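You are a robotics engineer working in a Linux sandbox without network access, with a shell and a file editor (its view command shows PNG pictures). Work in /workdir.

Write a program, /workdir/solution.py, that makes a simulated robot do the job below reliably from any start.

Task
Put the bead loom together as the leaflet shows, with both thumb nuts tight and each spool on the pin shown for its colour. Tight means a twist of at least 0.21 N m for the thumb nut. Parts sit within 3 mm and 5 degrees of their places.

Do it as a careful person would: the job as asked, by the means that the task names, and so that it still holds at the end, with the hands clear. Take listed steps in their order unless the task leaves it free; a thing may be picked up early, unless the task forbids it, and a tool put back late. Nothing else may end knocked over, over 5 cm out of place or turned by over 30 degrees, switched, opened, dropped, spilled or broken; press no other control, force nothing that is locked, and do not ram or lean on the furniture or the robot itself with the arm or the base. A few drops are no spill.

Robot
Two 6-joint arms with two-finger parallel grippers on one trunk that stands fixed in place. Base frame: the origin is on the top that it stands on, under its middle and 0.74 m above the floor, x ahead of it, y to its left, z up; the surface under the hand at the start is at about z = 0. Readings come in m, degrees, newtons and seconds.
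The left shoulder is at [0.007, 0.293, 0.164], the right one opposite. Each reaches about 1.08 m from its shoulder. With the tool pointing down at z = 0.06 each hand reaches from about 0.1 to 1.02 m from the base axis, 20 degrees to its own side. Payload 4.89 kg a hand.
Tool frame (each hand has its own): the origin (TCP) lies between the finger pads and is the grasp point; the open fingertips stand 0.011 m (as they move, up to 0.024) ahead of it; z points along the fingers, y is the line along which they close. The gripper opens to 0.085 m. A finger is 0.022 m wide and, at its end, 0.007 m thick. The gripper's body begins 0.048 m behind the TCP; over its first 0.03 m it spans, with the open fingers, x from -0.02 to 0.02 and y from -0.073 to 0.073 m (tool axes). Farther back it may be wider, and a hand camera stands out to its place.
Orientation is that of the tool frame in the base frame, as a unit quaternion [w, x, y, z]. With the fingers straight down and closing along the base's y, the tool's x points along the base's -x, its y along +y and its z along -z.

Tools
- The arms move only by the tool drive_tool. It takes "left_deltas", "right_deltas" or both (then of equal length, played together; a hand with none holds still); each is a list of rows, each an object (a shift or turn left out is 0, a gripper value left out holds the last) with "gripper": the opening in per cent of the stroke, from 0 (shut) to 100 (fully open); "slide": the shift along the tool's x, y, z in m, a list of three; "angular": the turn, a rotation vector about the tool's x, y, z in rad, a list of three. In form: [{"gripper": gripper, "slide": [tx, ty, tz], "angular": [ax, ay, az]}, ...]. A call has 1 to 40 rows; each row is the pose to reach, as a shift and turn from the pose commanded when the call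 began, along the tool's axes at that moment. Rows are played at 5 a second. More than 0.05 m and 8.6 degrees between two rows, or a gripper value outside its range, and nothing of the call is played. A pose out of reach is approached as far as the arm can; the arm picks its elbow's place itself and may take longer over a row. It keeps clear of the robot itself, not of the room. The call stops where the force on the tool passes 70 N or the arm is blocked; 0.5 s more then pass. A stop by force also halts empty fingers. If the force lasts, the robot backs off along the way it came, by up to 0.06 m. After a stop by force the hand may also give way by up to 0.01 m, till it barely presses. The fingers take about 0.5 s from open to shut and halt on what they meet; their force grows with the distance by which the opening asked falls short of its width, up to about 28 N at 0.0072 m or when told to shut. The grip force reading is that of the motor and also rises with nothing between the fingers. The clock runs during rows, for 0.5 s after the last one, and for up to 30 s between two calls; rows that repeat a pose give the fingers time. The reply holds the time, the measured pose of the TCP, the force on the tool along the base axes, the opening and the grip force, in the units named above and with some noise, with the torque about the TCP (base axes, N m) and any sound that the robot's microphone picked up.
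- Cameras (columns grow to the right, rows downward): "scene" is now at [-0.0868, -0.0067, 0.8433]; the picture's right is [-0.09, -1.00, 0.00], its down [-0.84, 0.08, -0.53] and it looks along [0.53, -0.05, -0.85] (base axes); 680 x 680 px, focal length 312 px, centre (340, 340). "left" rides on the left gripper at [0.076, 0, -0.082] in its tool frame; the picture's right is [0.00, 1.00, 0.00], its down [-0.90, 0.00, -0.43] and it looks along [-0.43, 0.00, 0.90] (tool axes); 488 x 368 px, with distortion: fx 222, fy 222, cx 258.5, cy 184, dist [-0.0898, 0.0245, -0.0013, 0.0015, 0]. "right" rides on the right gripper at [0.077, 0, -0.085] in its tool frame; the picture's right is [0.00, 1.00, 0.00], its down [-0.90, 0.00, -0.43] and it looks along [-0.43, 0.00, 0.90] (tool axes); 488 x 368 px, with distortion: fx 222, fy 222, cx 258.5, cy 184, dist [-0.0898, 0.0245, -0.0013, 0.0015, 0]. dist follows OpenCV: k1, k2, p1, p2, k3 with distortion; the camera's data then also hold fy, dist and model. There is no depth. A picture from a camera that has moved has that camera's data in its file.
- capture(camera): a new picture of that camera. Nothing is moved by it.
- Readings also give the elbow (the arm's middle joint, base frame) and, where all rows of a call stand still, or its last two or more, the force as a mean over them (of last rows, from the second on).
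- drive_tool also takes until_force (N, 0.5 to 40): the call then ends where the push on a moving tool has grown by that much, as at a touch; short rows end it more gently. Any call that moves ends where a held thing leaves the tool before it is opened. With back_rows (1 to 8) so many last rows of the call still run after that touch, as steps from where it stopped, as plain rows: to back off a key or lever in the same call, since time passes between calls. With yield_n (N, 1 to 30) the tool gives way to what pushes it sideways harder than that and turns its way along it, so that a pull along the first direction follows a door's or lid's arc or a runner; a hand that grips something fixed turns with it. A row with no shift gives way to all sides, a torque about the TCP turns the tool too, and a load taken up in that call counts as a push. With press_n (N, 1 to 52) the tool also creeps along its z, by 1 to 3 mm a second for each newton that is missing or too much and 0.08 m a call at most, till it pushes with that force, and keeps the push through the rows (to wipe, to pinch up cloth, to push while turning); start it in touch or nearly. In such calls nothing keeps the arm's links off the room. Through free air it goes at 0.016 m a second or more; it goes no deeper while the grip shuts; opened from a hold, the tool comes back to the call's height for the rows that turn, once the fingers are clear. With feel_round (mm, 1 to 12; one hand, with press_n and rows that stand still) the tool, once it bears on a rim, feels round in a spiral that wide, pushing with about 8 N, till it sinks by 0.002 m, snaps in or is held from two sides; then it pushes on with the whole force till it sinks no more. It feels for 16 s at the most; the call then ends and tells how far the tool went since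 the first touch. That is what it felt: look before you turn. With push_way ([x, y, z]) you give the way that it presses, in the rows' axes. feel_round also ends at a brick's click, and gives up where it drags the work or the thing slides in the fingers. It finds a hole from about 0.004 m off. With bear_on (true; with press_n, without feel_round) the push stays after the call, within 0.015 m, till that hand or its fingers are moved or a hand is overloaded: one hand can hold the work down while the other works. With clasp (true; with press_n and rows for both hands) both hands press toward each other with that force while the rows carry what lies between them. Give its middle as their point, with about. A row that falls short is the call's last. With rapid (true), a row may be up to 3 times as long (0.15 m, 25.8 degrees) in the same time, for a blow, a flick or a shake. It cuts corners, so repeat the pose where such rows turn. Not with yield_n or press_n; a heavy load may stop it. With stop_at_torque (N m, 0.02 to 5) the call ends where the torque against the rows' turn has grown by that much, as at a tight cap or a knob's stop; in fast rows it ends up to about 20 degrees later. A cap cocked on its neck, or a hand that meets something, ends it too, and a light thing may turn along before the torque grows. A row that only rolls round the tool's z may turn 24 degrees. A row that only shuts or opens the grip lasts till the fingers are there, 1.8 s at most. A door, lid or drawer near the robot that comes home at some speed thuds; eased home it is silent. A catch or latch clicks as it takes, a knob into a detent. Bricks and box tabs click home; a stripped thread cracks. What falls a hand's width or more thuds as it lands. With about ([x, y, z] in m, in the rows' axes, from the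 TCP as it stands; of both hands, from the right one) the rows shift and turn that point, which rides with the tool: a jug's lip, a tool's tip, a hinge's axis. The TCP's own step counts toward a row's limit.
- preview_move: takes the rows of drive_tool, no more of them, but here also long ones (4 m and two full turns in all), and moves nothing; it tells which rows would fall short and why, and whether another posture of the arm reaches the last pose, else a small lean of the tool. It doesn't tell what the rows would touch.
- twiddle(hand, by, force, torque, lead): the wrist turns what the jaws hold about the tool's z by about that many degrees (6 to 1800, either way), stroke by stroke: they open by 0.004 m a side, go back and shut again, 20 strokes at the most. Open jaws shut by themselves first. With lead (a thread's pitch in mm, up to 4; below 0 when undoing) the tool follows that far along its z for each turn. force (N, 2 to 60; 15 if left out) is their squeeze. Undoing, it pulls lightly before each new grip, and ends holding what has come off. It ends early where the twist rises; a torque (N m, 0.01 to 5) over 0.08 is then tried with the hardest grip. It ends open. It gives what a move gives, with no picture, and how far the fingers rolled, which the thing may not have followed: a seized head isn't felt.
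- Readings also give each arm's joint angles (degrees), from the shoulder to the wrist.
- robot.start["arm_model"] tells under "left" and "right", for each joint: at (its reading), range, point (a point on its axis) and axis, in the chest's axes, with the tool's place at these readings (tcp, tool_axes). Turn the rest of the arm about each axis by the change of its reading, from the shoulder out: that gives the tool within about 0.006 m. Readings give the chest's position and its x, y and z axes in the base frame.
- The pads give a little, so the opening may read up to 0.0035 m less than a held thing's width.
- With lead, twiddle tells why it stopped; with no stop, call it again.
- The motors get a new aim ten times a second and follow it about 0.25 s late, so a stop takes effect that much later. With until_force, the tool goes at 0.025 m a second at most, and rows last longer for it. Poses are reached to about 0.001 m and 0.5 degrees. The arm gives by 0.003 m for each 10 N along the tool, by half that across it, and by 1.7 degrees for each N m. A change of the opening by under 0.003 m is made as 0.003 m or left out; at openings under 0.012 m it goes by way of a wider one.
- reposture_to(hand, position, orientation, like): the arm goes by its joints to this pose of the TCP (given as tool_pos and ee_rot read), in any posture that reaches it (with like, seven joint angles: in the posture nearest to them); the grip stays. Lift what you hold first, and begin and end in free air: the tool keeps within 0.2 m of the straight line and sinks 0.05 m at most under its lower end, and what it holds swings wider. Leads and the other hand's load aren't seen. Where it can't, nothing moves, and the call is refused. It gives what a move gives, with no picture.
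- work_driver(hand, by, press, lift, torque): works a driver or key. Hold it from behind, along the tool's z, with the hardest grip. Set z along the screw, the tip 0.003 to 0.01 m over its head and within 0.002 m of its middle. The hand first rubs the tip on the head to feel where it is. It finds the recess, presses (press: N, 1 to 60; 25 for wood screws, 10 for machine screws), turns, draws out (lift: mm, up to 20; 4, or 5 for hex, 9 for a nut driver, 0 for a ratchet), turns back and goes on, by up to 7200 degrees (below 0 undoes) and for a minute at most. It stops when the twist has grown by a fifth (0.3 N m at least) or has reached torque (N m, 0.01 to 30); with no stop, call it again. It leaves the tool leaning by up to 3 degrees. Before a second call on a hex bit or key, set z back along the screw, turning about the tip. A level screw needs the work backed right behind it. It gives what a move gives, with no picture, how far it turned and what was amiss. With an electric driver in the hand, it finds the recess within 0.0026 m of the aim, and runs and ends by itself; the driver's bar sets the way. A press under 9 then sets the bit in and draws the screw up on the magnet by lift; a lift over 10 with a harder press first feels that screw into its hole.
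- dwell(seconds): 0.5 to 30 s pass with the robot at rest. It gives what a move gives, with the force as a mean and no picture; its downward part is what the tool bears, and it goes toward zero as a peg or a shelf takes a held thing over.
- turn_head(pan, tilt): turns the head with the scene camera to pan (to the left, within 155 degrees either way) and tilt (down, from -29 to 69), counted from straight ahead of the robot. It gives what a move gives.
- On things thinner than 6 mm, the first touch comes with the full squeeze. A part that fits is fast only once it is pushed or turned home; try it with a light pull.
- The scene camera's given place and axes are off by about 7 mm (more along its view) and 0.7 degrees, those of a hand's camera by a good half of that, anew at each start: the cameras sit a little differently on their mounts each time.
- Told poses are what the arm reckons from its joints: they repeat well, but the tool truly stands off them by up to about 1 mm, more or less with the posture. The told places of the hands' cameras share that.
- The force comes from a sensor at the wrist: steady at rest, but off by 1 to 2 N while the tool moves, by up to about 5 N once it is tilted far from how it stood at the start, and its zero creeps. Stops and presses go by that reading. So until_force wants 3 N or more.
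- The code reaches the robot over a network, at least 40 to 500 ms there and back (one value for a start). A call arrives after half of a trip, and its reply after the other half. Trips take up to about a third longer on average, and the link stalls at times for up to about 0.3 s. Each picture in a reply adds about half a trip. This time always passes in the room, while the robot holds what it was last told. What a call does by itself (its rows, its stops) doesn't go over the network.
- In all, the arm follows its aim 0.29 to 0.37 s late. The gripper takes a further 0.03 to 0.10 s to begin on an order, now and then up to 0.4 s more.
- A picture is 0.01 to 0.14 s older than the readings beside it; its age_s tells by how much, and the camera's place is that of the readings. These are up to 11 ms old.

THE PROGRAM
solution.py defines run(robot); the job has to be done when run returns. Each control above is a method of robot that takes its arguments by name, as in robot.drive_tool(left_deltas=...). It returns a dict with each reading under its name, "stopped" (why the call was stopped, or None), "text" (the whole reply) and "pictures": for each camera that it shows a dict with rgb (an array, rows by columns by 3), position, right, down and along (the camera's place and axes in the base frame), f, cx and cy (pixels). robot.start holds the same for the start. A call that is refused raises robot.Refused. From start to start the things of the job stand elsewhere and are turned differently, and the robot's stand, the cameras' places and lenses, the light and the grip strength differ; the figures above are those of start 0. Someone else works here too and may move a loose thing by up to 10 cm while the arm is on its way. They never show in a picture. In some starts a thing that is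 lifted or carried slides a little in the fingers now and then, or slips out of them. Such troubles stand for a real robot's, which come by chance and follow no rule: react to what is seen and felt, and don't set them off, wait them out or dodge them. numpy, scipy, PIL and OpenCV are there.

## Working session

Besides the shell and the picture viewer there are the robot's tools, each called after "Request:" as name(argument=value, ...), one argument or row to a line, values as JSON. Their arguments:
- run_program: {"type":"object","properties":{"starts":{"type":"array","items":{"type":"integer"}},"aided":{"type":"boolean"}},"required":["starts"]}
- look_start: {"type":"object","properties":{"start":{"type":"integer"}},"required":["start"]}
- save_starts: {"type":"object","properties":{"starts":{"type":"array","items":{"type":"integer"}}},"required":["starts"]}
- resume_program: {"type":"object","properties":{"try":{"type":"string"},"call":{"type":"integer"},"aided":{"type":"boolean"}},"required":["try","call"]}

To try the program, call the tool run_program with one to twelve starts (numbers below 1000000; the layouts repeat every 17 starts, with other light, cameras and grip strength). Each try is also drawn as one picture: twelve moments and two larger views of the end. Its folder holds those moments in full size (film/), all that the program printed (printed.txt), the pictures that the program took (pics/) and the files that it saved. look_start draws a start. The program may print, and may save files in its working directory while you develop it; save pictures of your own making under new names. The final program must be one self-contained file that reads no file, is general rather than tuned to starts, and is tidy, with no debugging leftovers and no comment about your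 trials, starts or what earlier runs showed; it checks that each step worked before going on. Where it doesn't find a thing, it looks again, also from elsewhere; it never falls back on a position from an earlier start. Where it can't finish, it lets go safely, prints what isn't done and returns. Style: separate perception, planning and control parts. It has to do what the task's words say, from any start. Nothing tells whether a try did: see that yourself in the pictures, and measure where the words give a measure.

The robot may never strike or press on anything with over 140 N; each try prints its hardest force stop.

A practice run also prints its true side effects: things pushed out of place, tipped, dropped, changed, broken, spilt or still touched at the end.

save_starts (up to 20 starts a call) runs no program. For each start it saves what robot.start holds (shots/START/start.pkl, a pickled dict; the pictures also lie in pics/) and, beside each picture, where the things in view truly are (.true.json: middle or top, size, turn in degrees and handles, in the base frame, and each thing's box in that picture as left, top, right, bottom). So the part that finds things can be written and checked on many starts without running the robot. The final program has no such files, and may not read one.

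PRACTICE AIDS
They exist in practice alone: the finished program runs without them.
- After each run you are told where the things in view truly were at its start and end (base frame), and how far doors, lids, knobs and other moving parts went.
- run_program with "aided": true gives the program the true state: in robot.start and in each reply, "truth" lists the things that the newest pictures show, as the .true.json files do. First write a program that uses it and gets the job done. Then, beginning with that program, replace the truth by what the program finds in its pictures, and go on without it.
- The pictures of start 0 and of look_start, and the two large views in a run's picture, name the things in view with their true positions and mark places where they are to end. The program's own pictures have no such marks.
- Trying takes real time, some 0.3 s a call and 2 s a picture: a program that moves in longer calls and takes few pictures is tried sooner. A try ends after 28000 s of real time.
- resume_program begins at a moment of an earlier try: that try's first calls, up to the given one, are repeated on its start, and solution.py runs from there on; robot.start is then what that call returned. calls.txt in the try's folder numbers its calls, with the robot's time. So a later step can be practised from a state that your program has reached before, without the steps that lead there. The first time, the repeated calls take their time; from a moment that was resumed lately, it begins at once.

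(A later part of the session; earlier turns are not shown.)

```bash
cd /workdir && cat src/g_job.py
```

```text
# ======================================================================================================
# Control: looking, taking, setting down and screwing
# ======================================================================================================

# Where an arm looks at first: the target, counted outward on its own side, the distance and the hand's yaw.
STATIONS = (((0.28, 0.05), 0.35, 0), ((0.29, 0.33), 0.30, 75), ((0.31, 0.31), 0.26, 10), ((0.26, 0.10), 0.30, -85),
            ((0.26, 0.31), 0.29, -145))
UNSEEN = [Body("leaflet", shift(0.36, y, 0)) for y in (-0.1, 0.1)] + [
    Body("clutter", np.eye(4), Shape(50).box((0, 600), (-600, 600), (0, 80), "table"))]
ROUNDS, TRIES = 60, 8
SQUEEZE, NUT_HEIGHT, NUT_WIDTH, TIGHT_TORQUE = 0.011, 0.016, 0.0276, 0.33


class Worker:
    """The two arms at work in the scene, one at a time while the other is parked."""

    def __init__(self, robot):
        self.link = Link(robot)
        self.arms = [Arm(self.link, side) for side in SIDES]
        self.active, self.scene = self.arms[1], None

    def other(self, arm):
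        return self.arms[arm is self.arms[0]]

    def nearest_arms(self, place):
        return sorted(self.arms, key=lambda arm: -arm.outward * place[1])

    def space(self, arm, parked=True):
        other = self.other(arm)
        pose = other.park if parked else other.pose
        things, low, high = UNSEEN, (-0.15, -0.58, -1), (0.56, 0.58, 0.66)
        if self.scene:
            things, (left, right) = self.scene.visible, (board.pose[1, 3] for board in self.scene.boards)
            low, high = (-0.15, min(right - 0.3, -0.58), -1), (0.58, max(left + 0.28, 0.58), 0.66)
        things = things + [arm.collar, other.collar, hand_at(pose, STROKE)] + ([other.held] if other.load else [])
        return Space(arm.chain, things, other.chain.links(pose) or [], np.array([low, high]))

    def travel(self, arm, goal, opening=None, beyond=()):
        """Brings the hand to the goal, provided that the robot can get there and on through the poses beyond."""
        other = self.other(arm)
        if goal is not arm.park and not other.load and mismatch(other.pose, other.park) > 0.01:
            self.travel(other, other.park)
        space = self.space(arm, parked=False)
        legs = space.route(arm.aim, goal, (arm.opening, arm.opening if opening is None else opening), arm.load)
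        if legs is None or not arm.reaches([*legs[0], *legs[1], *legs[2], *beyond]):
            raise Mishap(f"the {arm.side} arm finds no way")
        arm.follow(legs, opening)

    def look(self, arm):
        return arm.look([a.shoulder for a in self.arms] + [self.other(arm).hand])

    def look_from(self, arm, poses):
        views = []
        for pose in poses:
            with contextlib.suppress(Mishap):
                self.travel(arm, pose, STROKE)
                views.append(self.look(arm))
        return views

    def survey(self, sidestep=0.0):
        """Pictures of the leaflet and of the whole work area."""
        views = []
        for arm in self.arms:
            poses = [looking_at(np.array([x + sidestep / 2, (y + sidestep) * arm.outward, 0]), span, yaw * arm.outward, -8)
                     for (x, y), span, yaw in STATIONS]
            if arm.side == "left":
                poses.insert(0, looking_at(np.array([0.5, sidestep, 0.08]), 0.33, 0, 20))
            views += self.look_from(arm, poses)
        return views

    def look_round(self, arm, place):
        """Pictures of a place from three sides."""
        target, space = np.array([place[0], place[1], 0.02]), self.space(arm)
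        poses = [pose for pose in (space.viewpoint(target, 0.26, yaw) for yaw in (-110, 0, 110)) if pose is not None]
        spins_wanted = [arm.chain.posture(pose)[5] for pose in poses]
        order = np.argsort(spins_wanted)
        return self.look_from(arm, [poses[i] for i in (order if arm.chain.posture(arm.aim)[5] < 0 else order[::-1])])

    def look_across(self, arm, part, tool):
        """A close picture of a part from the side that the tool's own camera misses, if there is room for one."""
        space, yaw, spin = self.space(arm), heading(tool[:3, 1]), arm.chain.posture(tool)[5]
        poses = [pose for pose in (space.viewpoint(part.middle, 0.22, yaw + half, (10, -5)) for half in (0, 180)) if pose is not None]
        return self.look_from(arm, sorted(poses, key=lambda pose: abs(arm.chain.posture(pose)[5] - spin / 2))[:1])

    def take(self, arm, part, transfer):
        """Goes to a part, makes sure of its place, grips and lifts it."""
        grasp, hold = transfer.grasp, transfer.take
        self.active, part.pose = arm, hold.body.pose
        arm.shunned.append(hold.tool)
        views = self.look_across(arm, part, hold.tool)
        share, count = glance(part, views, self.scene.visible, 4)
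        if share < 0.3 and count > 60:
            raise Mishap(f"the {part.kind} is not where it was", part.middle)
        self.travel(arm, withdrawn(hold.tool, STANDOFF), hold.opening, beyond=[hold.tool, raised(hold.tool, LIFT)])
        if not self.scene.confirm(part, views + [self.look(arm)]):
            raise Mishap(f"the {part.kind} is not where it was", part.middle)
        hold = self.space(arm).without(part).hold(part, grasp, LIFT)
        if hold is None:
            raise Mishap(f"there is no room to grip the {part.kind} that way")
        arm.slide(arm.allowing_for_sag(withdrawn(hold.tool, STANDOFF - 0.008)), hold.opening)
        if arm.feel_to(hold.tool, 5, 4 * MM) > 3 * MM:
            arm.slide(withdrawn(hold.tool, STANDOFF))
            raise Mishap(f"the fingers met something on the way to the {part.kind}", part.middle)
        arm.grip(grasp.width - SQUEEZE)
        self.scene.parts.remove(part)
        in_hand = inverse(nudged(grasp.tool, difference(hold.tool, arm.pose) * (1, 0, 1, 0, 1, 0)))
        arm.load, arm.grip_width = part.moved(in_hand), grasp.width
        if not arm.holding:
            self.let_go(arm, hold.opening)
            raise Mishap(f"the grip missed the {part.kind}", part.middle)
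        aside = self.space(arm).way_out([arm.hand, arm.held])
        if aside.any():
            arm.slide(raised(arm.aim, SKIM))
            arm.feel_to(shift(*aside) @ arm.pose, 5, 3 * MM)
        arm.slide(raised(arm.aim, LIFT), step=0.01)
        arm.shunned.pop()

    def hand_over(self, giver, given, transfer):
        """Brings the load to a hold in mid air, where the other hand takes it."""
        taker, grasp = self.other(giver), transfer.grasp
        self.travel(giver, given.tool)
        tool = giver.pose @ inverse(given.tool) @ transfer.take.tool
        self.travel(taker, withdrawn(tool, PARTING), transfer.take.opening, beyond=[tool])
        taker.slide(taker.allowing_for_sag(withdrawn(tool, 0.03)), step=0.015)
        if giver.holding and taker.feel_to(tool, 4, 3 * MM) < 3 * MM:
            taker.grip(grasp.width - SQUEEZE)
            taker.load, taker.grip_width = giver.load.moved(inverse(grasp.tool)), grasp.width
        self.active, free, opening = (taker, giver, given.opening) if taker.holding else (giver, taker, transfer.take.opening)
        free.load = None
        free.grip(opening)
        free.slide(withdrawn(free.aim, PARTING), step=0.015)
        self.travel(free, free.park)
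        if self.active is giver:
            raise Mishap("the other hand did not get hold of the part", giver.held.middle)

    def let_go(self, arm, opening):
        """Opens the fingers and draws them back; the part is taken to stay where it is."""
        part, arm.load = arm.held, None
        self.scene.parts.append(part)
        arm.grip(opening)
        arm.slide(withdrawn(arm.aim, STANDOFF), step=0.015)
        return part

    def sight(self, arm, seat):
        """Finds, in one picture, where the seat is and how the part lies in the fingers; a comb shows only its edge there."""
        view, held = self.look(arm), arm.held
        if not arm.holding:
            raise Mishap(f"the {held.kind} slipped out", held.middle)
        if held.kind != "comb" and not locate_held(held, view, arm.pose, self.scene.visible):
            raise Mishap(f"the {held.kind} lies oddly in the fingers", held.middle)
        arm.load.pose = inverse(arm.pose) @ held.pose
        if seat.host and not self.scene.track([view], seat, [held]):
            raise Mishap("the bed is not where it was", self.scene.bed.middle)

    def lower(self, arm, goal, depth):
        """Comes down on a pose, feeling for the way in over the last depth. Returns by how much it stays too high."""
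        arm.slide(arm.allowing_for_sag(raised(goal, depth + 0.012)), step=0.006)
        arm.feel_to(raised(goal, -0.007), 4, 1.2 * MM)
        if arm.pose[2, 3] - goal[2, 3] > 0.0015 and depth:
            arm.press_down(6, 14)
        return arm.pose[2, 3] - goal[2, 3]

    def put(self, arm, hold, seat):
        """Sets the load down in its seat, turned as planned, and lets go."""
        variant = inverse(seat.pose) @ hold.body.pose

        def goal():
            return seat.pose @ variant @ inverse(arm.load.pose)

        self.travel(arm, raised(goal(), seat.depth + HOVER))
        for _ in range(3):
            self.sight(arm, seat)
            if self.space(arm).room(hand_at(goal(), arm.opening), TIGHT) <= 0:
                raise Mishap(f"the {seat.kind} has slid too far in the fingers")
            if self.lower(arm, goal(), seat.depth) > (0 if seat.thread else seat.slack) and seat.host:
                arm.press_down(5, 2, feel_round=4)
                self.sight(arm, seat)
            if not arm.holding:
                raise Mishap(f"the {seat.kind} slipped out", arm.held.middle)
            if seat.offset(arm.held)[2] < seat.slack:
                return self.let_go(arm, hold.opening)
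            arm.slide(raised(arm.aim, goal()[2, 3] + seat.depth + HOVER - arm.pose[2, 3]), step=0.006)
        raise Mishap(f"the {seat.name} does not go in", seat.pose[:3, 3])

    def lay_aside(self, arm):
        """Sets the load down in a free place."""
        held, space = arm.held, self.space(arm)
        grasp = Grasp(inverse(arm.load.pose), arm.grip_width, 0)
        for seat in itertools.chain(*stopovers(held, self.scene.visible)):
            hold = space.best_hold(held.moved(seat.pose), grasp, HOVER, 25)
            if hold:
                return self.put(arm, hold, seat)
        raise Mishap(f"there is no place to lay the {held.kind} down")

    def drag(self, arm, part, tool, offset):
        """Draws a part over the ground with the shut fingertips on its top."""
        self.active = arm
        self.travel(arm, withdrawn(tool, STANDOFF), 0)
        arm.slide(withdrawn(tool, 0.015))
        arm.feel_to(withdrawn(tool, -0.005), 3, 1.2 * MM)
        arm.play([arm.aim] * 3 + line_of_poses(arm.aim, shift(*offset) @ arm.aim, 3 * MM), press_n=6, push_way=arm.downward)
        part.pose = shift(*offset) @ part.pose
        arm.slide(withdrawn(raised(arm.aim, 0.003), STANDOFF), step=0.015)

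    def spin_down(self, arm, seated):
        """Runs a nut down towards that pose with the shut fingertips on its top, a whole turn of the wrist at a time."""
        space = self.space(arm).without(*(part for part in self.scene.parts if part.kind == "nut"))
        point = seated[:3, 3] + (NUT_HEIGHT + tip_reach(0)) * Z
        swing = arm.chain.posture(hand_pose(point))[0]
        sweep = [hand_pose(point, swing + spin) for spin in np.linspace(165, -165, 16)]
        free = [space.room(hand, TIGHT) >= TIGHT and space.elbow_room(hand.pose, [hand], SELF_GAP) >= SELF_GAP
                for hand in (hand_at(pose, 0) for pose in sweep)]
        runs = [[pose for pose, _ in run] for ok, run in itertools.groupby(zip(sweep, free), lambda entry: entry[1]) if ok]
        sweep = max(runs, key=len, default=[])
        if len(sweep) < 4:
            return
        self.travel(arm, raised(sweep[0], 0.06), 0)
        arm.slide(raised(sweep[0], THREAD * MM + 0.004))
        heights = []
        for _ in range(180 // len(sweep)):
            arm.feel_to(raised(sweep[0], -0.002), 3, 1.0 * MM)
            level = arm.aim[2, 3] - point[2]
            arm.play([raised(pose, level) for pose in sweep[:1] + sweep], press_n=5)
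            heights.append(arm.pose[2, 3] - point[2])
            arm.slide(raised(arm.aim, 0.004))
            if len(heights) > 2 and heights[-3] - heights[-1] < 0.035 * MM * len(sweep):
                break
            arm.move([raised(pose, heights[-1] + 0.003) for pose in sweep[::-1]])
        arm.slide(raised(arm.aim, 0.055))

    def tighten(self, arm, seated):
        """Turns a nut in short strokes, with the fingers in line with the bed, till it stands the torque twice running."""
        point = seated[:3, 3] + (0.006 + tip_reach(NUT_WIDTH)) * Z
        middle = min((hand_pose(point, heading(self.scene.bed.pose[:3, 1]) + half) for half in (0, 180)),
                     key=lambda pose: abs(arm.chain.posture(pose)[5]))
        self.travel(arm, withdrawn(middle, 0.06), NUT_WIDTH + 0.009)
        arm.slide(withdrawn(middle, 0.02))
        if arm.feel_to(middle, 5, 3 * MM) > 3 * MM:
            arm.slide(withdrawn(middle, 0.06))
            raise Mishap("the fingers met something on the way to a nut", point)
        stops = 0
        for _ in range(90):
            arm.slide(middle @ turn(Z, -16))
            arm.grip(0)
            if abs(arm.opening - NUT_WIDTH) > 0.003:
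                break
            stopped = arm.play([arm.aim @ turn(Z, max(angle, 0)) for angle in range(-4, 33)], press_n=12, stop_at_torque=TIGHT_TORQUE)
            arm.grip(NUT_WIDTH + 0.009)
            stops = stops + 1 if stopped and "torque" in stopped else 0
            if stops == 2:
                break
        arm.slide(middle, NUT_WIDTH + 0.009)
        arm.slide(withdrawn(middle, 0.06))
        if stops < 2:
            raise Mishap("a nut does not come tight", point)


# ======================================================================================================
# The job
# ======================================================================================================

class Job(Worker):
    """Works through the leaflet's steps, and looks afresh after whatever goes wrong."""

    def get_bearings(self):
        for arm in self.arms:
            place = arm.aim[:3, 3]
            ready = shift(*(np.clip(place, (0.36, -0.45, 0.29), (0.39, 0.45, 1)) - place)) @ arm.aim
            postures = np.linspace(arm.chain.posture(arm.aim), arm.chain.posture(ready), 12)
            with contextlib.suppress(Mishap):
                arm.follow([[arm.chain.pose(posture) for posture in postures]], STROKE)
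        views = []
        for sidestep in (0.0, 0.04, -0.04):
            views += self.survey(sidestep)
            scene = Scene(views, [arm.mount for arm in self.arms]) if len(views) > 3 else None
            if scene and scene.sure:
                scene.search(views)
                self.scene = scene
                return
        raise Mishap("the bed or the leaflet cannot be made out")

    def part_for(self, seat):
        """Of the loose parts of the seat's kind, the one on its side; looks all over if there is none."""
        for sidestep in (0.0, 0.05, -0.05):
            if seat.part is None and not self.scene.loose(seat.kind):
                self.scene.revise(self.survey(sidestep))
        side = np.sign(seat.pose[1, 3] - self.scene.bed.pose[1, 3])
        return max(self.scene.loose(seat.kind), key=lambda part: side * part.middle[1], default=None)

    def move_part(self, part, seats):
        """Brings a part into one of the seats with one hand. Returns the part and the seat, or None if no grasp suits both."""
        options = []
        for arm in self.nearest_arms(part.middle):
            if not options or options[0][0] > 3:
                transfer = plan_transfer(self.space(arm), part, seats, arm.shunned)
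                options += [(transfer.cost + 2 * len(options), arm, transfer)] if transfer else []
        if not options:
            return None
        _, arm, transfer = min(options, key=lambda option: option[0])
        self.take(arm, part, transfer)
        return self.put(arm, transfer.put, transfer.seat), transfer.seat

    def turn_over(self, part, seats):
        """Brings a part into one of the seats by way of both hands. Returns the same."""
        for arm in self.nearest_arms(part.middle):
            transfers = plan_handover([self.space(arm), self.space(self.other(arm))], part, seats, arm.shunned)
            if transfers:
                first, second = transfers
                self.take(arm, part, first)
                self.hand_over(arm, first.put, second)
                return self.put(self.active, second.put, second.seat), second.seat
        return None

    def draw_out(self, part):
        """Drags a part out of a cramped place and looks where it has got to. Returns whether there was a way."""
        for arm in self.nearest_arms(part.middle):
            drag = plan_drag(self.space(arm), part)
            if drag:
                self.drag(arm, part, *drag)
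                self.scene.revise(self.look_round(arm, part.middle))
                return True
        return False

    def fetch(self, part, seat):
        """Brings a part into its seat; or, where no grasp suits both places, to a place from which one will."""
        moved = self.move_part(part, [seat])
        if moved:
            return self.check(self.active, *moved)
        for seats in stopovers(part, self.scene.visible):
            if self.move_part(part, seats) or self.turn_over(part, seats):
                return None
        if not self.draw_out(part):
            raise Mishap(f"the {part.kind} cannot be gripped where it lies", part.middle)
        return None

    def check(self, arm, part, seat):
        """Makes sure from two sides that a part which was just let go sits in its seat."""
        views = [self.look(arm)] + self.look_across(arm, part, arm.pose)
        self.scene.track(views, seat)
        if not self.scene.sits(part, seat, views):
            raise Mishap(f"the {part.kind} did not stay as it was set down", part.middle)
        seat.part = part
        self.scene.reseat()

    def screw_on(self, seat):
        arm, nut = self.active, seat.part.moved(raised(seat.pose, -seat.thread))
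        self.spin_down(arm, nut.pose)
        others = [body for body in self.scene.visible if body is not seat.part]
        fit([self.look(arm)], [loosened(nut, spread((2, 2, 1), 0.1))], others, reaches=(6, 4, 2, 1.5))
        self.tighten(arm, shift(*nut.pose[:2, 3], seat.pose[2, 3] - seat.thread))
        seat.tight = True
        self.scene.reseat()

    def fill(self, seat):
        seat.tries += 1
        part = self.part_for(seat)
        if seat.part is None and part is None:
            seat.tries = TRIES
        elif seat.part is None:
            self.fetch(part, seat)
        if seat.part and seat.thread:
            self.screw_on(seat)

    def empty_hand(self, arm):
        """Gets rid of the load after a mishap: on the table if it is still held."""
        for _ in range(2):
            if arm.holding:
                with contextlib.suppress(Mishap):
                    self.lay_aside(arm)
        if arm.holding:
            arm.feel_to(raised(arm.pose, -arm.held.bottom - 0.005), 4, 3 * MM)
            self.let_go(arm, arm.opening + 0.01)
        arm.load = None

    def recover(self, mishap):
        with contextlib.suppress(Mishap):
            self.empty_hand(self.active)
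        if mishap.place is not None:
            self.scene.revise(self.look_round(self.active, mishap.place))

    def inspect(self):
        self.scene.revise(self.look_round(self.active, self.scene.bed.middle))

    def next_seat(self):
        """Of the first step that is still open, the seat that is handiest for the arm in use; None if none is left."""
        def handiness(seat):
            parts = self.scene.loose(seat.kind) if KIT.count(seat.kind) == 1 else []
            return self.active.outward * (parts[0].middle[1] if parts else seat.pose[1, 3])

        for step in self.scene.steps:
            seats = [seat for seat in step if not seat.done and seat.tries < TRIES and seat.host.part]
            if seats:
                return max(seats, key=handiness)
        return None

    def assemble(self):
        inspected = False
        for _ in range(ROUNDS):
            seat = self.next_seat()
            if seat is None and inspected:
                return
            inspected = seat is None
            try:
                if seat:
                    self.fill(seat)
                else:
                    self.inspect()
            except Mishap as mishap:
                self.recover(mishap)

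    def stand_clear(self):
        for arm in self.arms:
            with contextlib.suppress(Mishap):
                self.empty_hand(arm)
                if mismatch(arm.pose, arm.park) > 0.01:
                    self.travel(arm, arm.park, STROKE)


def run(robot):
    job = Job(robot)
    try:
        job.get_bearings()
        job.assemble()
    except Mishap as mishap:
        print(f"Giving up: {mishap}")
    job.stand_clear()
    undone = [seat.name for seat in job.scene.seats if not seat.done] if job.scene else ["the whole loom"]
    print("Not done: " + ", ".join(undone) if undone else "The loom is put together.")
```

```bash
cd /workdir && cat src/e_plan.py
```

```text
# ======================================================================================================
# Planning: kinematics, clearance, routes and grasps
# ======================================================================================================

UPPER_ARM, FOREARM, WRIST_OFFSET, WRIST_BACK = 0.425, 0.392, 0.134, 0.242
ELBOW_LIMIT, SPIN_LIMIT = 159.0, 170.0
STROKE = 0.085
CAMERA_IN_TOOL = shift(0.0766, 0, -0.085) @ turn(Y, -25.5) @ turn(Z, 90)
STANDOFF, PARTING, SKIM, LIFT, HOVER, CRUISING = 0.045, 0.11, 0.0015, 0.025, 0.016, 0.1
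TIGHT, AMPLE, SELF_GAP, LEAST_SELF_GAP = 0.0012, 0.005, 0.018, 0.008
TABLE_MIDDLE, MEETING_POINT = np.array([0.28, 0.0]), np.array([0.3, 0.0, 0.2])

Grasp = namedtuple("Grasp", "tool width cost")
Hold = namedtuple("Hold", "cost body tool opening")
Transfer = namedtuple("Transfer", "cost grasp take put seat")


def balls(start, end, radius):
    """A link as a row of balls (x, y, z, radius)."""
    count = 2 + int(np.linalg.norm(np.subtract(end, start)) / 0.025)
    return np.linspace([*start, radius], [*end, radius], count)


def ball_gap(first, second):
    return float(np.min(np.linalg.norm(first[:, None, :3] - second[:, :3], axis=2) - first[:, 3:] - second[:, 3]))


MAST = np.r_[balls((0, 0, 0), (0, 0, 0.12), 0.05), balls((-0.04, 0, 0.15), (-0.07, 0, 0.7), 0.03)]


class Chain:
    """The kinematics of one arm. A posture is the swing, reach and height of the wrist, and its three bends."""

    def __init__(self, shoulder):
        self.shoulder, self.inward = shoulder, -np.sign(shoulder[1])

    def posture(self, pose):
        wrist = carry(pose, (0, 0, -WRIST_BACK)) - self.shoulder
        reach = np.sqrt(max(wrist[0] ** 2 + wrist[1] ** 2 - WRIST_OFFSET ** 2, 0))
        swing = heading(wrist) - heading((reach, self.inward * WRIST_OFFSET))
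        bends = Rotation.from_matrix((turn(Z, -swing) @ pose @ turn(Y, 180))[:3, :3]).as_euler("YXZ", degrees=True)
        return np.r_[swing, reach, wrist[2], bends]

    def pose(self, posture):
        swing, reach, height, pitch, roll, spin = posture
        wrist = shift(*self.shoulder) @ turn(Z, swing) @ shift(reach, self.inward * WRIST_OFFSET, height)
        return wrist @ turn(Y, pitch) @ turn(X, roll) @ turn(Z, spin) @ turn(Y, 180) @ shift(0, 0, WRIST_BACK)

    def links(self, pose):
        """The balls of the base with the upper arm, and of the forearm with the wrist; None if out of reach."""
        swing, reach, height, pitch, _, spin = self.posture(pose)
        across = self.inward * Y
        wrist = np.array([reach, self.inward * WRIST_OFFSET, height])
        corner = wrist - 0.1 * turn(Y, pitch)[:3, 0]
        span = np.hypot(corner[0], corner[2])
        cosine = (span ** 2 - UPPER_ARM ** 2 - FOREARM ** 2) / (2 * UPPER_ARM * FOREARM)
        if not np.cos(np.radians(ELBOW_LIMIT)) < cosine < 0.95 or abs(spin) > SPIN_LIMIT or reach < 0.06:
            return None
        lean = np.arctan2(corner[0], corner[2]) - np.arctan2(FOREARM * np.sqrt(1 - cosine ** 2), UPPER_ARM + FOREARM * cosine)
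        elbow = UPPER_ARM * np.array([np.sin(lean), 0, np.cos(lean)])
        plane = shift(*self.shoulder) @ turn(Z, swing)
        flange = carry(inverse(plane) @ pose, (0, 0, -0.16))
        inner = np.r_[balls(-0.16 * Z, 0.02 * Z, 0.062), balls(0.04 * across, 0.158 * across, 0.06),
                      balls(0.138 * across, elbow + 0.138 * across, 0.052), balls(elbow - 0.03 * across, elbow + 0.1 * across, 0.06)]
        outer = np.r_[balls((elbow + corner - 0.12 * across) / 2, corner - 0.127 * across, 0.04),
                      balls(corner - 0.14 * across, corner, 0.04), balls(corner, wrist, 0.04), balls(wrist, flange, 0.04)]
        return [np.c_[carry(plane, part[:, :3]), part[:, 3]] for part in (inner, outer)]


def line_of_poses(start, end, step=0.035, swing=7.5):
    """Evenly spaced poses on the straight way from start (left out) to end."""
    change = difference(start, end)
    count = int(np.ceil(max(np.linalg.norm(change[:3]) / step, np.degrees(np.linalg.norm(change[3:])) / swing, 1e-6)))
    return [nudged(start, change * k / count) for k in range(1, count + 1)]


class Space:
    """What one arm has to keep clear of: things, the robot itself, and the limits of the work area."""

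    def __init__(self, chain, things, other_arm, limits):
        self.chain, self.things, self.limits = chain, things, limits
        self.fixed = np.concatenate([MAST, *other_arm])

    def without(self, *bodies):
        return Space(self.chain, [t for t in self.things if t not in bodies], [self.fixed[len(MAST):]], self.limits)

    def room(self, body, limit):
        """The gap between a body and the things or the table."""
        limit = min(limit, body.bottom)
        for thing in self.things:
            limit = body.gap(thing, limit)
        return limit

    def elbow_room(self, pose, carried, limit=0.05):
        """The least gap round the arm's links, and between the robot and the bodies that the arm carries."""
        links = self.chain.links(pose)
        if links is None:
            return -1.0
        inner, outer = links
        robot = np.r_[inner, self.fixed]
        ends = np.r_[outer, np.c_[carry(pose, [(0, 0, 0), (0.09, 0, -0.11)]), (0.03, 0.02)]]
        limit = min(limit, ball_gap(outer, robot), ball_gap(inner, self.fixed), np.min(inner[:, 1] - 0.03 - self.limits[0, 1]),
                    np.min(self.limits[1] - ends[:, :3] - ends[:, 3:]), np.min(ends[:, :3] - ends[:, 3:] - self.limits[0]))
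        for body in carried:
            limit = body.shape.gap(carry(inverse(body.pose), robot[:, :3]), limit, robot[:, 3])
        for thing in self.things:
            limit = thing.shape.gap(carry(inverse(thing.pose), outer[:, :3]), limit, outer[:, 3])
        return limit

    def route(self, start, goal, openings, load=None):
        """Three legs of poses, up, across and down, that lead from start to goal; None if there are none.

        The opening changes on the way across. The load is a held body, with its pose in the tool frame.
        Longer ways stay above any loose part, wherever it may be.
        """
        headroom, widest = 0.014 if load else 0.028, max(openings)

        def carried(pose, opening):
            return [hand_at(pose, opening)] + ([load.moved(pose @ load.pose)] if load else [])

        def gaps(pose, opening):
            bodies = carried(pose, opening)
            return np.array([min(self.room(body, headroom) for body in bodies), self.elbow_room(pose, bodies, 0.03)])

        def clear(poses, opening, needed):
            return all(np.all(gaps(pose, opening) >= needed - MM) for pose in poses[1::3] + poses[::3] + poses[2::3])

        at_start, at_goal = gaps(start, openings[0]), gaps(goal, openings[1])
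        bend_rooms = np.unique(np.clip([min(at_start[1], at_goal[1]), 0], LEAST_SELF_GAP, SELF_GAP + 0.003))[::-1]
        first, last = self.chain.posture(start), self.chain.posture(goal)
        shares = np.linspace(0, 1, int(max(np.abs(last - first)[[0, 3, 4, 5]].max() / 10, distance(start, goal) / 0.02)) + 2)
        cramped = [np.linalg.norm((pose[:3, 3] - self.chain.shoulder)[:2]) < 0.25 for pose in (start, goal)]
        choices = itertools.product(np.arange(0, 0.25, 0.015), (0, -0.04, 0.04, -0.08, 0.08, 0.14), (0, 0.03, 0.06)[:1 + 2 * any(cramped)])
        lowest = min(start[2, 3], goal[2, 3])
        if np.linalg.norm((goal - start)[:2, 3]) > 0.03:
            lowest = max(lowest, *(CRUISING + pose[2, 3] - body.bottom for pose in (start, goal) for body in carried(pose, widest)))
        choices = sorted(choices, key=lambda choice: np.abs(choice) @ (1, 1.5, 0.5))
        for bend_room, (lift, bend, outward) in itertools.product(bend_rooms, choices):
            floor = lowest + lift
            if floor > 0.31:
                continue
            postures = first + shares[:, None] * (last - first)
            postures[:, 1] += bend * np.sin(np.pi * shares) + outward * np.interp(shares, (0, 1), cramped)
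            across = [self.chain.pose(posture) for posture in postures]
            for pose, share in zip(across, shares):
                pose[2, 3] = max(floor, start[2, 3] + share * (goal[2, 3] - start[2, 3]))
            up, down = line_of_poses(start, across[0], 0.015), line_of_poses(across[-1], goal, 0.015)
            if (clear(across, widest, np.array([headroom, bend_room])) and clear(up, openings[0], np.minimum(at_start, (2 * AMPLE, bend_room)))
                    and clear(down, openings[1], np.minimum(at_goal, (2 * AMPLE, bend_room)))):
                return up, across, down
        return None

    def roomy(self, pose, gap):
        """Whether the arm with its open hand keeps that gap to everything."""
        hand = hand_at(pose, STROKE)
        return self.room(hand, gap) >= gap and self.elbow_room(pose, [hand], gap) >= gap

    def viewpoint(self, target, span, yaw, pitches=(-8, 8)):
        """A free pose from which the camera sees the target, from about that side; None if there is none.

        Where it is cramped, the camera aims a little towards the middle of the table.
        """
        inward = unit(np.r_[TABLE_MIDDLE - target[:2], 0])
        for aside, change, pitch in itertools.product((0, 0.25, 0.5), (0, 25, -25, 50, -50), pitches):
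            pose = looking_at(target + aside * span * inward, span, yaw + change, pitch)
            if self.roomy(pose, 0.03):
                return pose
        return None

    def lets_pass(self, bodies, offsets):
        """Whether bodies can be shifted by each of the offsets, just clear of what they lie on, without meeting anything."""
        def gap(body, thing, offset):
            return body.moved(shift(*(offset + SKIM * Z)) @ body.pose).gap(thing, 0.002)

        return all(gap(body, thing, offset) >= min(gap(body, thing, 0), 0.001) - 0.0015
                   for body, thing in itertools.product(bodies, self.things) for offset in offsets)

    def way_out(self, bodies):
        """The least shift aside after which bodies can rise past whatever overhangs them."""
        asides = [np.zeros(3)] + [size * spin[:3, 0] for size in (0.008, 0.016, 0.03) for spin in spins(Z, 45)]
        return next((aside for aside in asides if self.lets_pass(bodies, [aside / 2, *np.linspace(aside, aside + LIFT * Z, 5)])), asides[0])

    def hold(self, body, grasp, rise):
        """The hand at a grasp of the body, with room to come, to go, and to rise with it; None if it has no such room."""
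        tool = body.pose @ grasp.tool
        stops = tool, withdrawn(tool, STANDOFF), raised(tool, rise)
        if any(self.chain.links(pose) is None for pose in stops):
            return None
        shut = min(self.room(hand_at(pose, grasp.width), AMPLE) for pose in (tool, raised(tool, rise / 2)))
        if shut < TIGHT:
            return None
        options = []
        for margin in (0.008, 0.005, 0.003):
            opening = min(grasp.width + 2 * margin, STROKE)
            gap = min(self.room(hand_at(withdrawn(tool, back), opening), shut) for back in (0, 0.02, STANDOFF))
            options.append((min(gap, 0.7 * margin), gap, opening))
            if gap >= shut:
                break
        _, gap, opening = max(options)
        if gap < TIGHT:
            return None
        bend_room = min(self.elbow_room(pose, [hand_at(pose, opening)], 0.034) for pose in stops)
        if bend_room < SELF_GAP or self.elbow_room(raised(tool, CRUISING), [], SELF_GAP) < LEAST_SELF_GAP:
            return None
        cost = 5 * (1 - gap / AMPLE) ** 2 + 12 * (1 - bend_room / 0.034) ** 2 + 0.4 * (self.chain.posture(tool)[5] / SPIN_LIMIT) ** 2
        return Hold(cost + lean_cost(tool), body, tool, opening)

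    def best_hold(self, body, grasp, rise, budget, shunned=()):
        """The cheapest hold, if one is within the budget, among the turns under which the body looks the same."""
        poses = body.pose @ np.array(SYMMETRIES[body.kind])
        costs, best = lean_cost(poses @ grasp.tool), None
        for index in np.argsort(costs):
            if costs[index] + 0.3 > budget:
                break
            hold = self.hold(body.moved(poses[index]), grasp, rise)
            if hold:
                cost = hold.cost + sum(3 if np.linalg.norm(difference(pose, hold.tool) / spread(12, 25)) < 1 else 1
                                       for pose in shunned if distance(pose, hold.tool) < 0.03)
                if cost < budget:
                    budget, best = cost, hold._replace(cost=cost)
        return best


def looking_at(target, span, yaw, pitch):
    pose = hand_pose((0, 0, 0), yaw, pitch)
    return shift(*(target - carry(pose @ CAMERA_IN_TOOL, span * Z))) @ pose


def lean_cost(tools):
    lean = np.degrees(np.arccos(np.clip(-tools[..., 2, 2], -1, 1)))
    return np.where(lean < 62, (lean / 25) ** 2, np.inf)


def pinches(centre, axis, width, bites, patch, cost=0.0):
    """The grasps that close along an axis of a part, from all round, and get a fair hold on a patch of it.

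    A bite is how far the tips pass the centre; the patch is given by its half sizes about the centre.
    """
    across = shift(*np.multiply(centre, MM)) @ inverse(rest(axis, 0, 0).turn) @ turn(X, 90)
    spots = (centre + np.stack(np.meshgrid(*[np.linspace(-half, half, 1 + 2 * int(half)) for half in patch]), -1).reshape(-1, 3)) * MM
    tip, grasps = tip_reach(width * MM), []
    for spin, (rank, bite) in itertools.product(spins(Y, 15), enumerate(bites)):
        tool = across @ spin @ shift(0, 0, bite * MM - tip)
        seen = carry(inverse(tool), spots)
        covered = seen[(np.abs(seen[:, 0]) < 0.0105) & (seen[:, 2] < tip - 0.5 * MM)]
        if len(covered) and np.linalg.norm(np.ptp(covered, axis=0)) > 0.0055:
            grasps += [Grasp(tool @ flip, width * MM, cost + 0.35 * rank) for flip in spins(Z, 180)]
    return grasps


def along_part(centres, *arguments, cost=0.0):
    """Pinches at several places, each dearer than the first by its distance from it."""
    return [grasp for centre in centres
            for grasp in pinches(centre, *arguments, cost + 0.05 * np.linalg.norm(np.subtract(centre, centres[0])))]


SPOOL_GRASPS = (pinches((0, 0, 0), Y, 27, (12, 5, -2), (0, 0, 18)) + pinches((0, 0, -14), Y, 27, (6,), (0, 0, 4), 3)
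                + pinches((0, 0, 0), Z, 36, (8, 3), (9, 9, 0), 5))
GRASPS = {
    "frame": [grasp for side in (-1, 1) for grasp in (pinches((7, 38 * side, 54), Y, 12, (11, 4), (9, 0, 16))
                                                      + pinches((30, 37 * side, 50), Y, 10, (9,), (20, 0, 16), 0.9)
                                                      + pinches((24, 37 * side, 35), X, 52, (10, 2), (0, 5, 20), 5))]
    + pinches((-25, 0, 5), Z, 10, (5, -10), (25, 40, 0), 6),
    "nut": pinches((0, 0, 11), Y, 27.6, (7, 4, 1), (0, 0, 5)) + pinches((0, 0, 8), Z, 16, (7, -3), (7, 7, 0), 5),
    "roller": along_part([(0, y, 0) for y in (0, -14, 14)], X, 22, (7.5, 4.5), (0, 16, 0))
    + along_part([(0, y, 0) for y in (-54, 54)], X, 23, (7.5, 4.5), (0, 3, 0), cost=3),
    "comb": along_part([(0, y, 18) for y in (0, -12, 12, -24, 24)], X, 5.6, (6, 2), (0, 16, 8))
    + along_part([(0, y, 15.7) for y in (0, -14, 14, -28, 28, -40, 40)], Z, 31.4, (1.2,), (0, 12, 0), cost=3),
    "red": SPOOL_GRASPS, "blue": SPOOL_GRASPS,
    "dish": pinches((0, 0, 10), Y, 47.7, (3, 0, -3), (0, 0, 10)) + pinches((0, 0, 10), Z, 20, (0,), (20, 20, 0), 6)}


@functools.lru_cache(maxsize=None)
def fits_hand(kind, number):
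    """Whether nothing but the pads meets the part in one of its grasps."""
    grasp = GRASPS[kind][number]
    return hand_at(grasp.tool, min(grasp.width + 0.008, STROKE)).gap(Body(kind, np.eye(4)), 0.002) > 0.0008


def plan_transfer(space, part, seats, shunned):
    """The best way to take the part and to set it down in one of the seats, in all of which it lies the same way up."""
    space, symmetries, grasps = space.without(part), np.array(SYMMETRIES[part.kind]), GRASPS[part.kind]
    least = [[lean_cost(pose @ symmetries @ grasp.tool).min() for pose in (part.pose, seats[0].pose)] for grasp in grasps]
    bounds = np.sum(least, 1) + [grasp.cost for grasp in grasps]
    budget, best = 28.0, None
    for number in np.argsort(bounds):
        grasp = grasps[number]
        if bounds[number] + 0.3 > budget:
            break
        take = fits_hand(part.kind, number) and space.best_hold(part, grasp, LIFT, budget - grasp.cost - least[number][1], shunned)
        for rank, seat in enumerate(seats if take else ()):
            spent = grasp.cost + take.cost + 0.15 * rank
            put = space.best_hold(part.moved(seat.pose), grasp, seat.depth + HOVER, budget - spent)
            if put:
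                budget = spent + put.cost
                best = Transfer(budget, grasp, take, put, seat)
    return best


def leaning_order(body):
    """The numbers of the grasps that suit a body as it lies, the most promising first."""
    symmetries, grasps = np.array(SYMMETRIES[body.kind]), GRASPS[body.kind]
    costs = np.array([lean_cost(body.pose @ symmetries @ grasp.tool).min() + grasp.cost for grasp in grasps])
    return (number for number in np.argsort(costs)[:np.isfinite(costs).sum()] if fits_hand(body.kind, number))


def hands_apart(first, second):
    """Whether two hands can hold a part at once, and can each open and draw back while the other holds it."""
    return all(hand_at(still.tool, still.width).gap(hand_at(withdrawn(moving.tool, back), min(moving.width + 0.012, STROKE)), AMPLE) > 0.0025
               for still, moving in ((first, second), (second, first)) for back in (0, 0.025))


def meeting(spaces, part, grasps):
    """A pose of the part in mid air at which two arms hold it, each coming from its own side; None if there is none."""
    first, second = (grasp.tool[:3, 2] for grasp in grasps)
    across = unit(second - first) * -spaces[0].chain.inward
    ahead = unit(np.cross(first + second + 0.01 * grasps[0].tool[:3, 0], across))
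    level = np.eye(4)
    level[:3, :3] = ahead, across, np.cross(ahead, across)
    for tilt, roll, yaw in itertools.product((0, 25, -25), (0, -30, 30, -60, 60), (0, 25, -25)):
        pose = shift(*MEETING_POINT) @ turn(Z, yaw) @ turn(X, tilt) @ turn(Y, roll) @ level @ shift(*-part.shape.bounds.mean(0))
        tools = [pose @ grasp.tool for grasp in grasps]
        if all(np.all(np.abs(space.chain.posture(tool)[3:5] - (13, 0)) < (48, 60)) and space.roomy(stop, 0.025)
               for space, tool in zip(spaces, tools) for stop in (tool, withdrawn(tool, PARTING))):
            return pose
    return None


def plan_handover(spaces, part, seats, shunned):
    """Two transfers that turn a part over: one arm takes it, and the other takes it from that one and sets it down."""
    spaces, grasps = [space.without(part) for space in spaces], GRASPS[part.kind]
    takes = ((grasps[n], spaces[0].best_hold(part, grasps[n], LIFT, 20, shunned)) for n in leaning_order(part))
    takes = sorted(itertools.islice((entry for entry in takes if entry[1]), 24), key=lambda entry: entry[0].cost + entry[1].cost)
    onward = [grasps[n] for n in itertools.islice(leaning_order(part.moved(seats[0].pose)), 40)]
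    symmetries = SYMMETRIES[part.kind][::3 if len(SYMMETRIES[part.kind]) > 2 else 1]
    for (first, take), plain, symmetry in itertools.product(takes, onward, symmetries):
        second = plain._replace(tool=symmetry @ plain.tool)
        if angle_between(first.tool[:3, 2], second.tool[:3, 2]) < 70 or not hands_apart(first, second):
            continue
        pose = meeting(spaces, part, (first, second))
        for seat in seats if pose is not None else ():
            put = spaces[1].best_hold(part.moved(seat.pose), second, HOVER, 8)
            if put:
                given, taken = (Hold(0, part.moved(pose), pose @ g.tool, min(g.width + 0.012, STROKE)) for g in (first, second))
                return Transfer(take.cost, first, take, given, None), Transfer(put.cost, second, taken, put, seat)
    return None


def open_ground(things):
    """For each cell of the chart, its height, and how far the bare table or a bare board reaches all round it."""
    heights = relief(things)
    taken = (heights > (BOARD_TOP + 1) * MM) | (cv2.dilate(heights, np.ones((3, 3))) > heights + MM) | ~in_work_area(CHART)
    taken |= CHART[..., 0] > min(thing.pose[0, 3] for thing in things if thing.kind == "leaflet") - 0.015
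    return heights, CELL * cv2.distanceTransform((~taken).astype(np.uint8), cv2.DIST_L2, 5)


def free_spots(things, near):
    """Roomy places that the arms reach with ease, the best first."""
    heights, room = open_ground(things)
    from_robot = np.minimum(np.linalg.norm(CHART, axis=2), from_shoulders(CHART) - 0.03)
    merit = np.minimum(room, 0.06) - 2 * heights - 0.04 * np.linalg.norm(CHART - near[:2], axis=2) - 0.6 * np.maximum(0.23 - from_robot, 0)
    merit = np.where((room > 0.028) & (np.abs(CHART[..., 1]) < 0.42), merit, -np.inf)
    spots = []
    while len(spots) < 5 and np.isfinite(merit.max()):
        index = np.unravel_index(np.argmax(merit), merit.shape)
        spots.append(np.r_[CHART[index], heights[index]])
        merit[np.linalg.norm(CHART - CHART[index], axis=2) < 0.1] = -np.inf
    return spots


def stopovers(body, things):
    """Seats in which to lay a part so as to take it afresh, grouped by its way up: the most upright first."""
    things = [thing for thing in things if thing is not body]

    def free(option):
        option = option.moved(raised(option.pose, 0.003))
        return all(option.gap(thing, 0.012) >= (0.002 if thing.kind == "board" else 0.012) for thing in things)

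    ways = [way for way in RESTS[body.kind] if np.abs(way.turn[2]).max() > 0.99 and way.turn[2, 2] > body.pose[2, 2] - 0.5]
    spots, groups = free_spots(things + [body], body.middle), []
    for way in sorted(ways, key=lambda way: -round(way.turn[2, 2])):
        laid = [resting(body.kind, turn(Z, yaw) @ way.turn, spot, spot[2]) for spot in spots for yaw in range(0, way.yaw_span or 1, 45)]
        groups.append([Seat(body.kind, body.kind, None, option.pose) for option in laid if free(option)])
    return [group for group in groups if group]


def plan_drag(space, part):
    """A pose in which the shut fingertips bear on a part, and a shift that brings it more into the open; None if there is none."""
    space, skin = space.without(part), carry(part.pose, part.shape.skin)
    room = np.minimum(open_ground([thing for thing in space.things if thing.kind != "hand"])[1], 0.035)

    def merit(offset):
        return np.mean(room[cell_of(skin + offset)]) + np.min(room[cell_of(skin + offset)]) - 0.08 * np.linalg.norm(offset)

    def fingers_on(point, yaw, pitch):
        hand = hand_at(hand_pose((0, 0, 0), yaw, pitch), 0)
        tips = carry(hand.pose, hand.shape.skin)
        return shift(*(point - tips[tips[:, 2] < hand.bottom + MM].mean(0))) @ hand.pose

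    def free(pose):
        hand = hand_at(pose, 0)
        return space.room(hand, TIGHT) >= TIGHT and space.elbow_room(pose, [hand], SELF_GAP) >= SELF_GAP

    tops = skin[skin[:, 2] > skin[:, 2].max() - 1.2 * MM]
    point = np.r_[part.middle[:2] if part.kind == "comb" else tops[:, :2].mean(0), tops[:, 2].max()]
    tools = [tool for pitch, yaw in itertools.product((0, 20, -20, 40, -40), range(0, 360, 30))
             for tool in [fingers_on(point, yaw, pitch)] if free(tool) and free(withdrawn(tool, STANDOFF))]
    offsets = [size * spin[:3, 0] for size in (0.025, 0.045, 0.07) for spin in spins(Z, 30)]
    for offset in sorted((offset for offset in offsets if merit(offset) > merit(0 * Z) + 0.004), key=merit, reverse=True):
        way = np.linspace(0 * Z, offset, 7)[1:]
        for tool in tools if space.lets_pass([part], way) else ():
            if all(free(shift(*step) @ tool) for step in way) and free(withdrawn(shift(*offset) @ tool, STANDOFF)):
                return tool, offset
    return None
```

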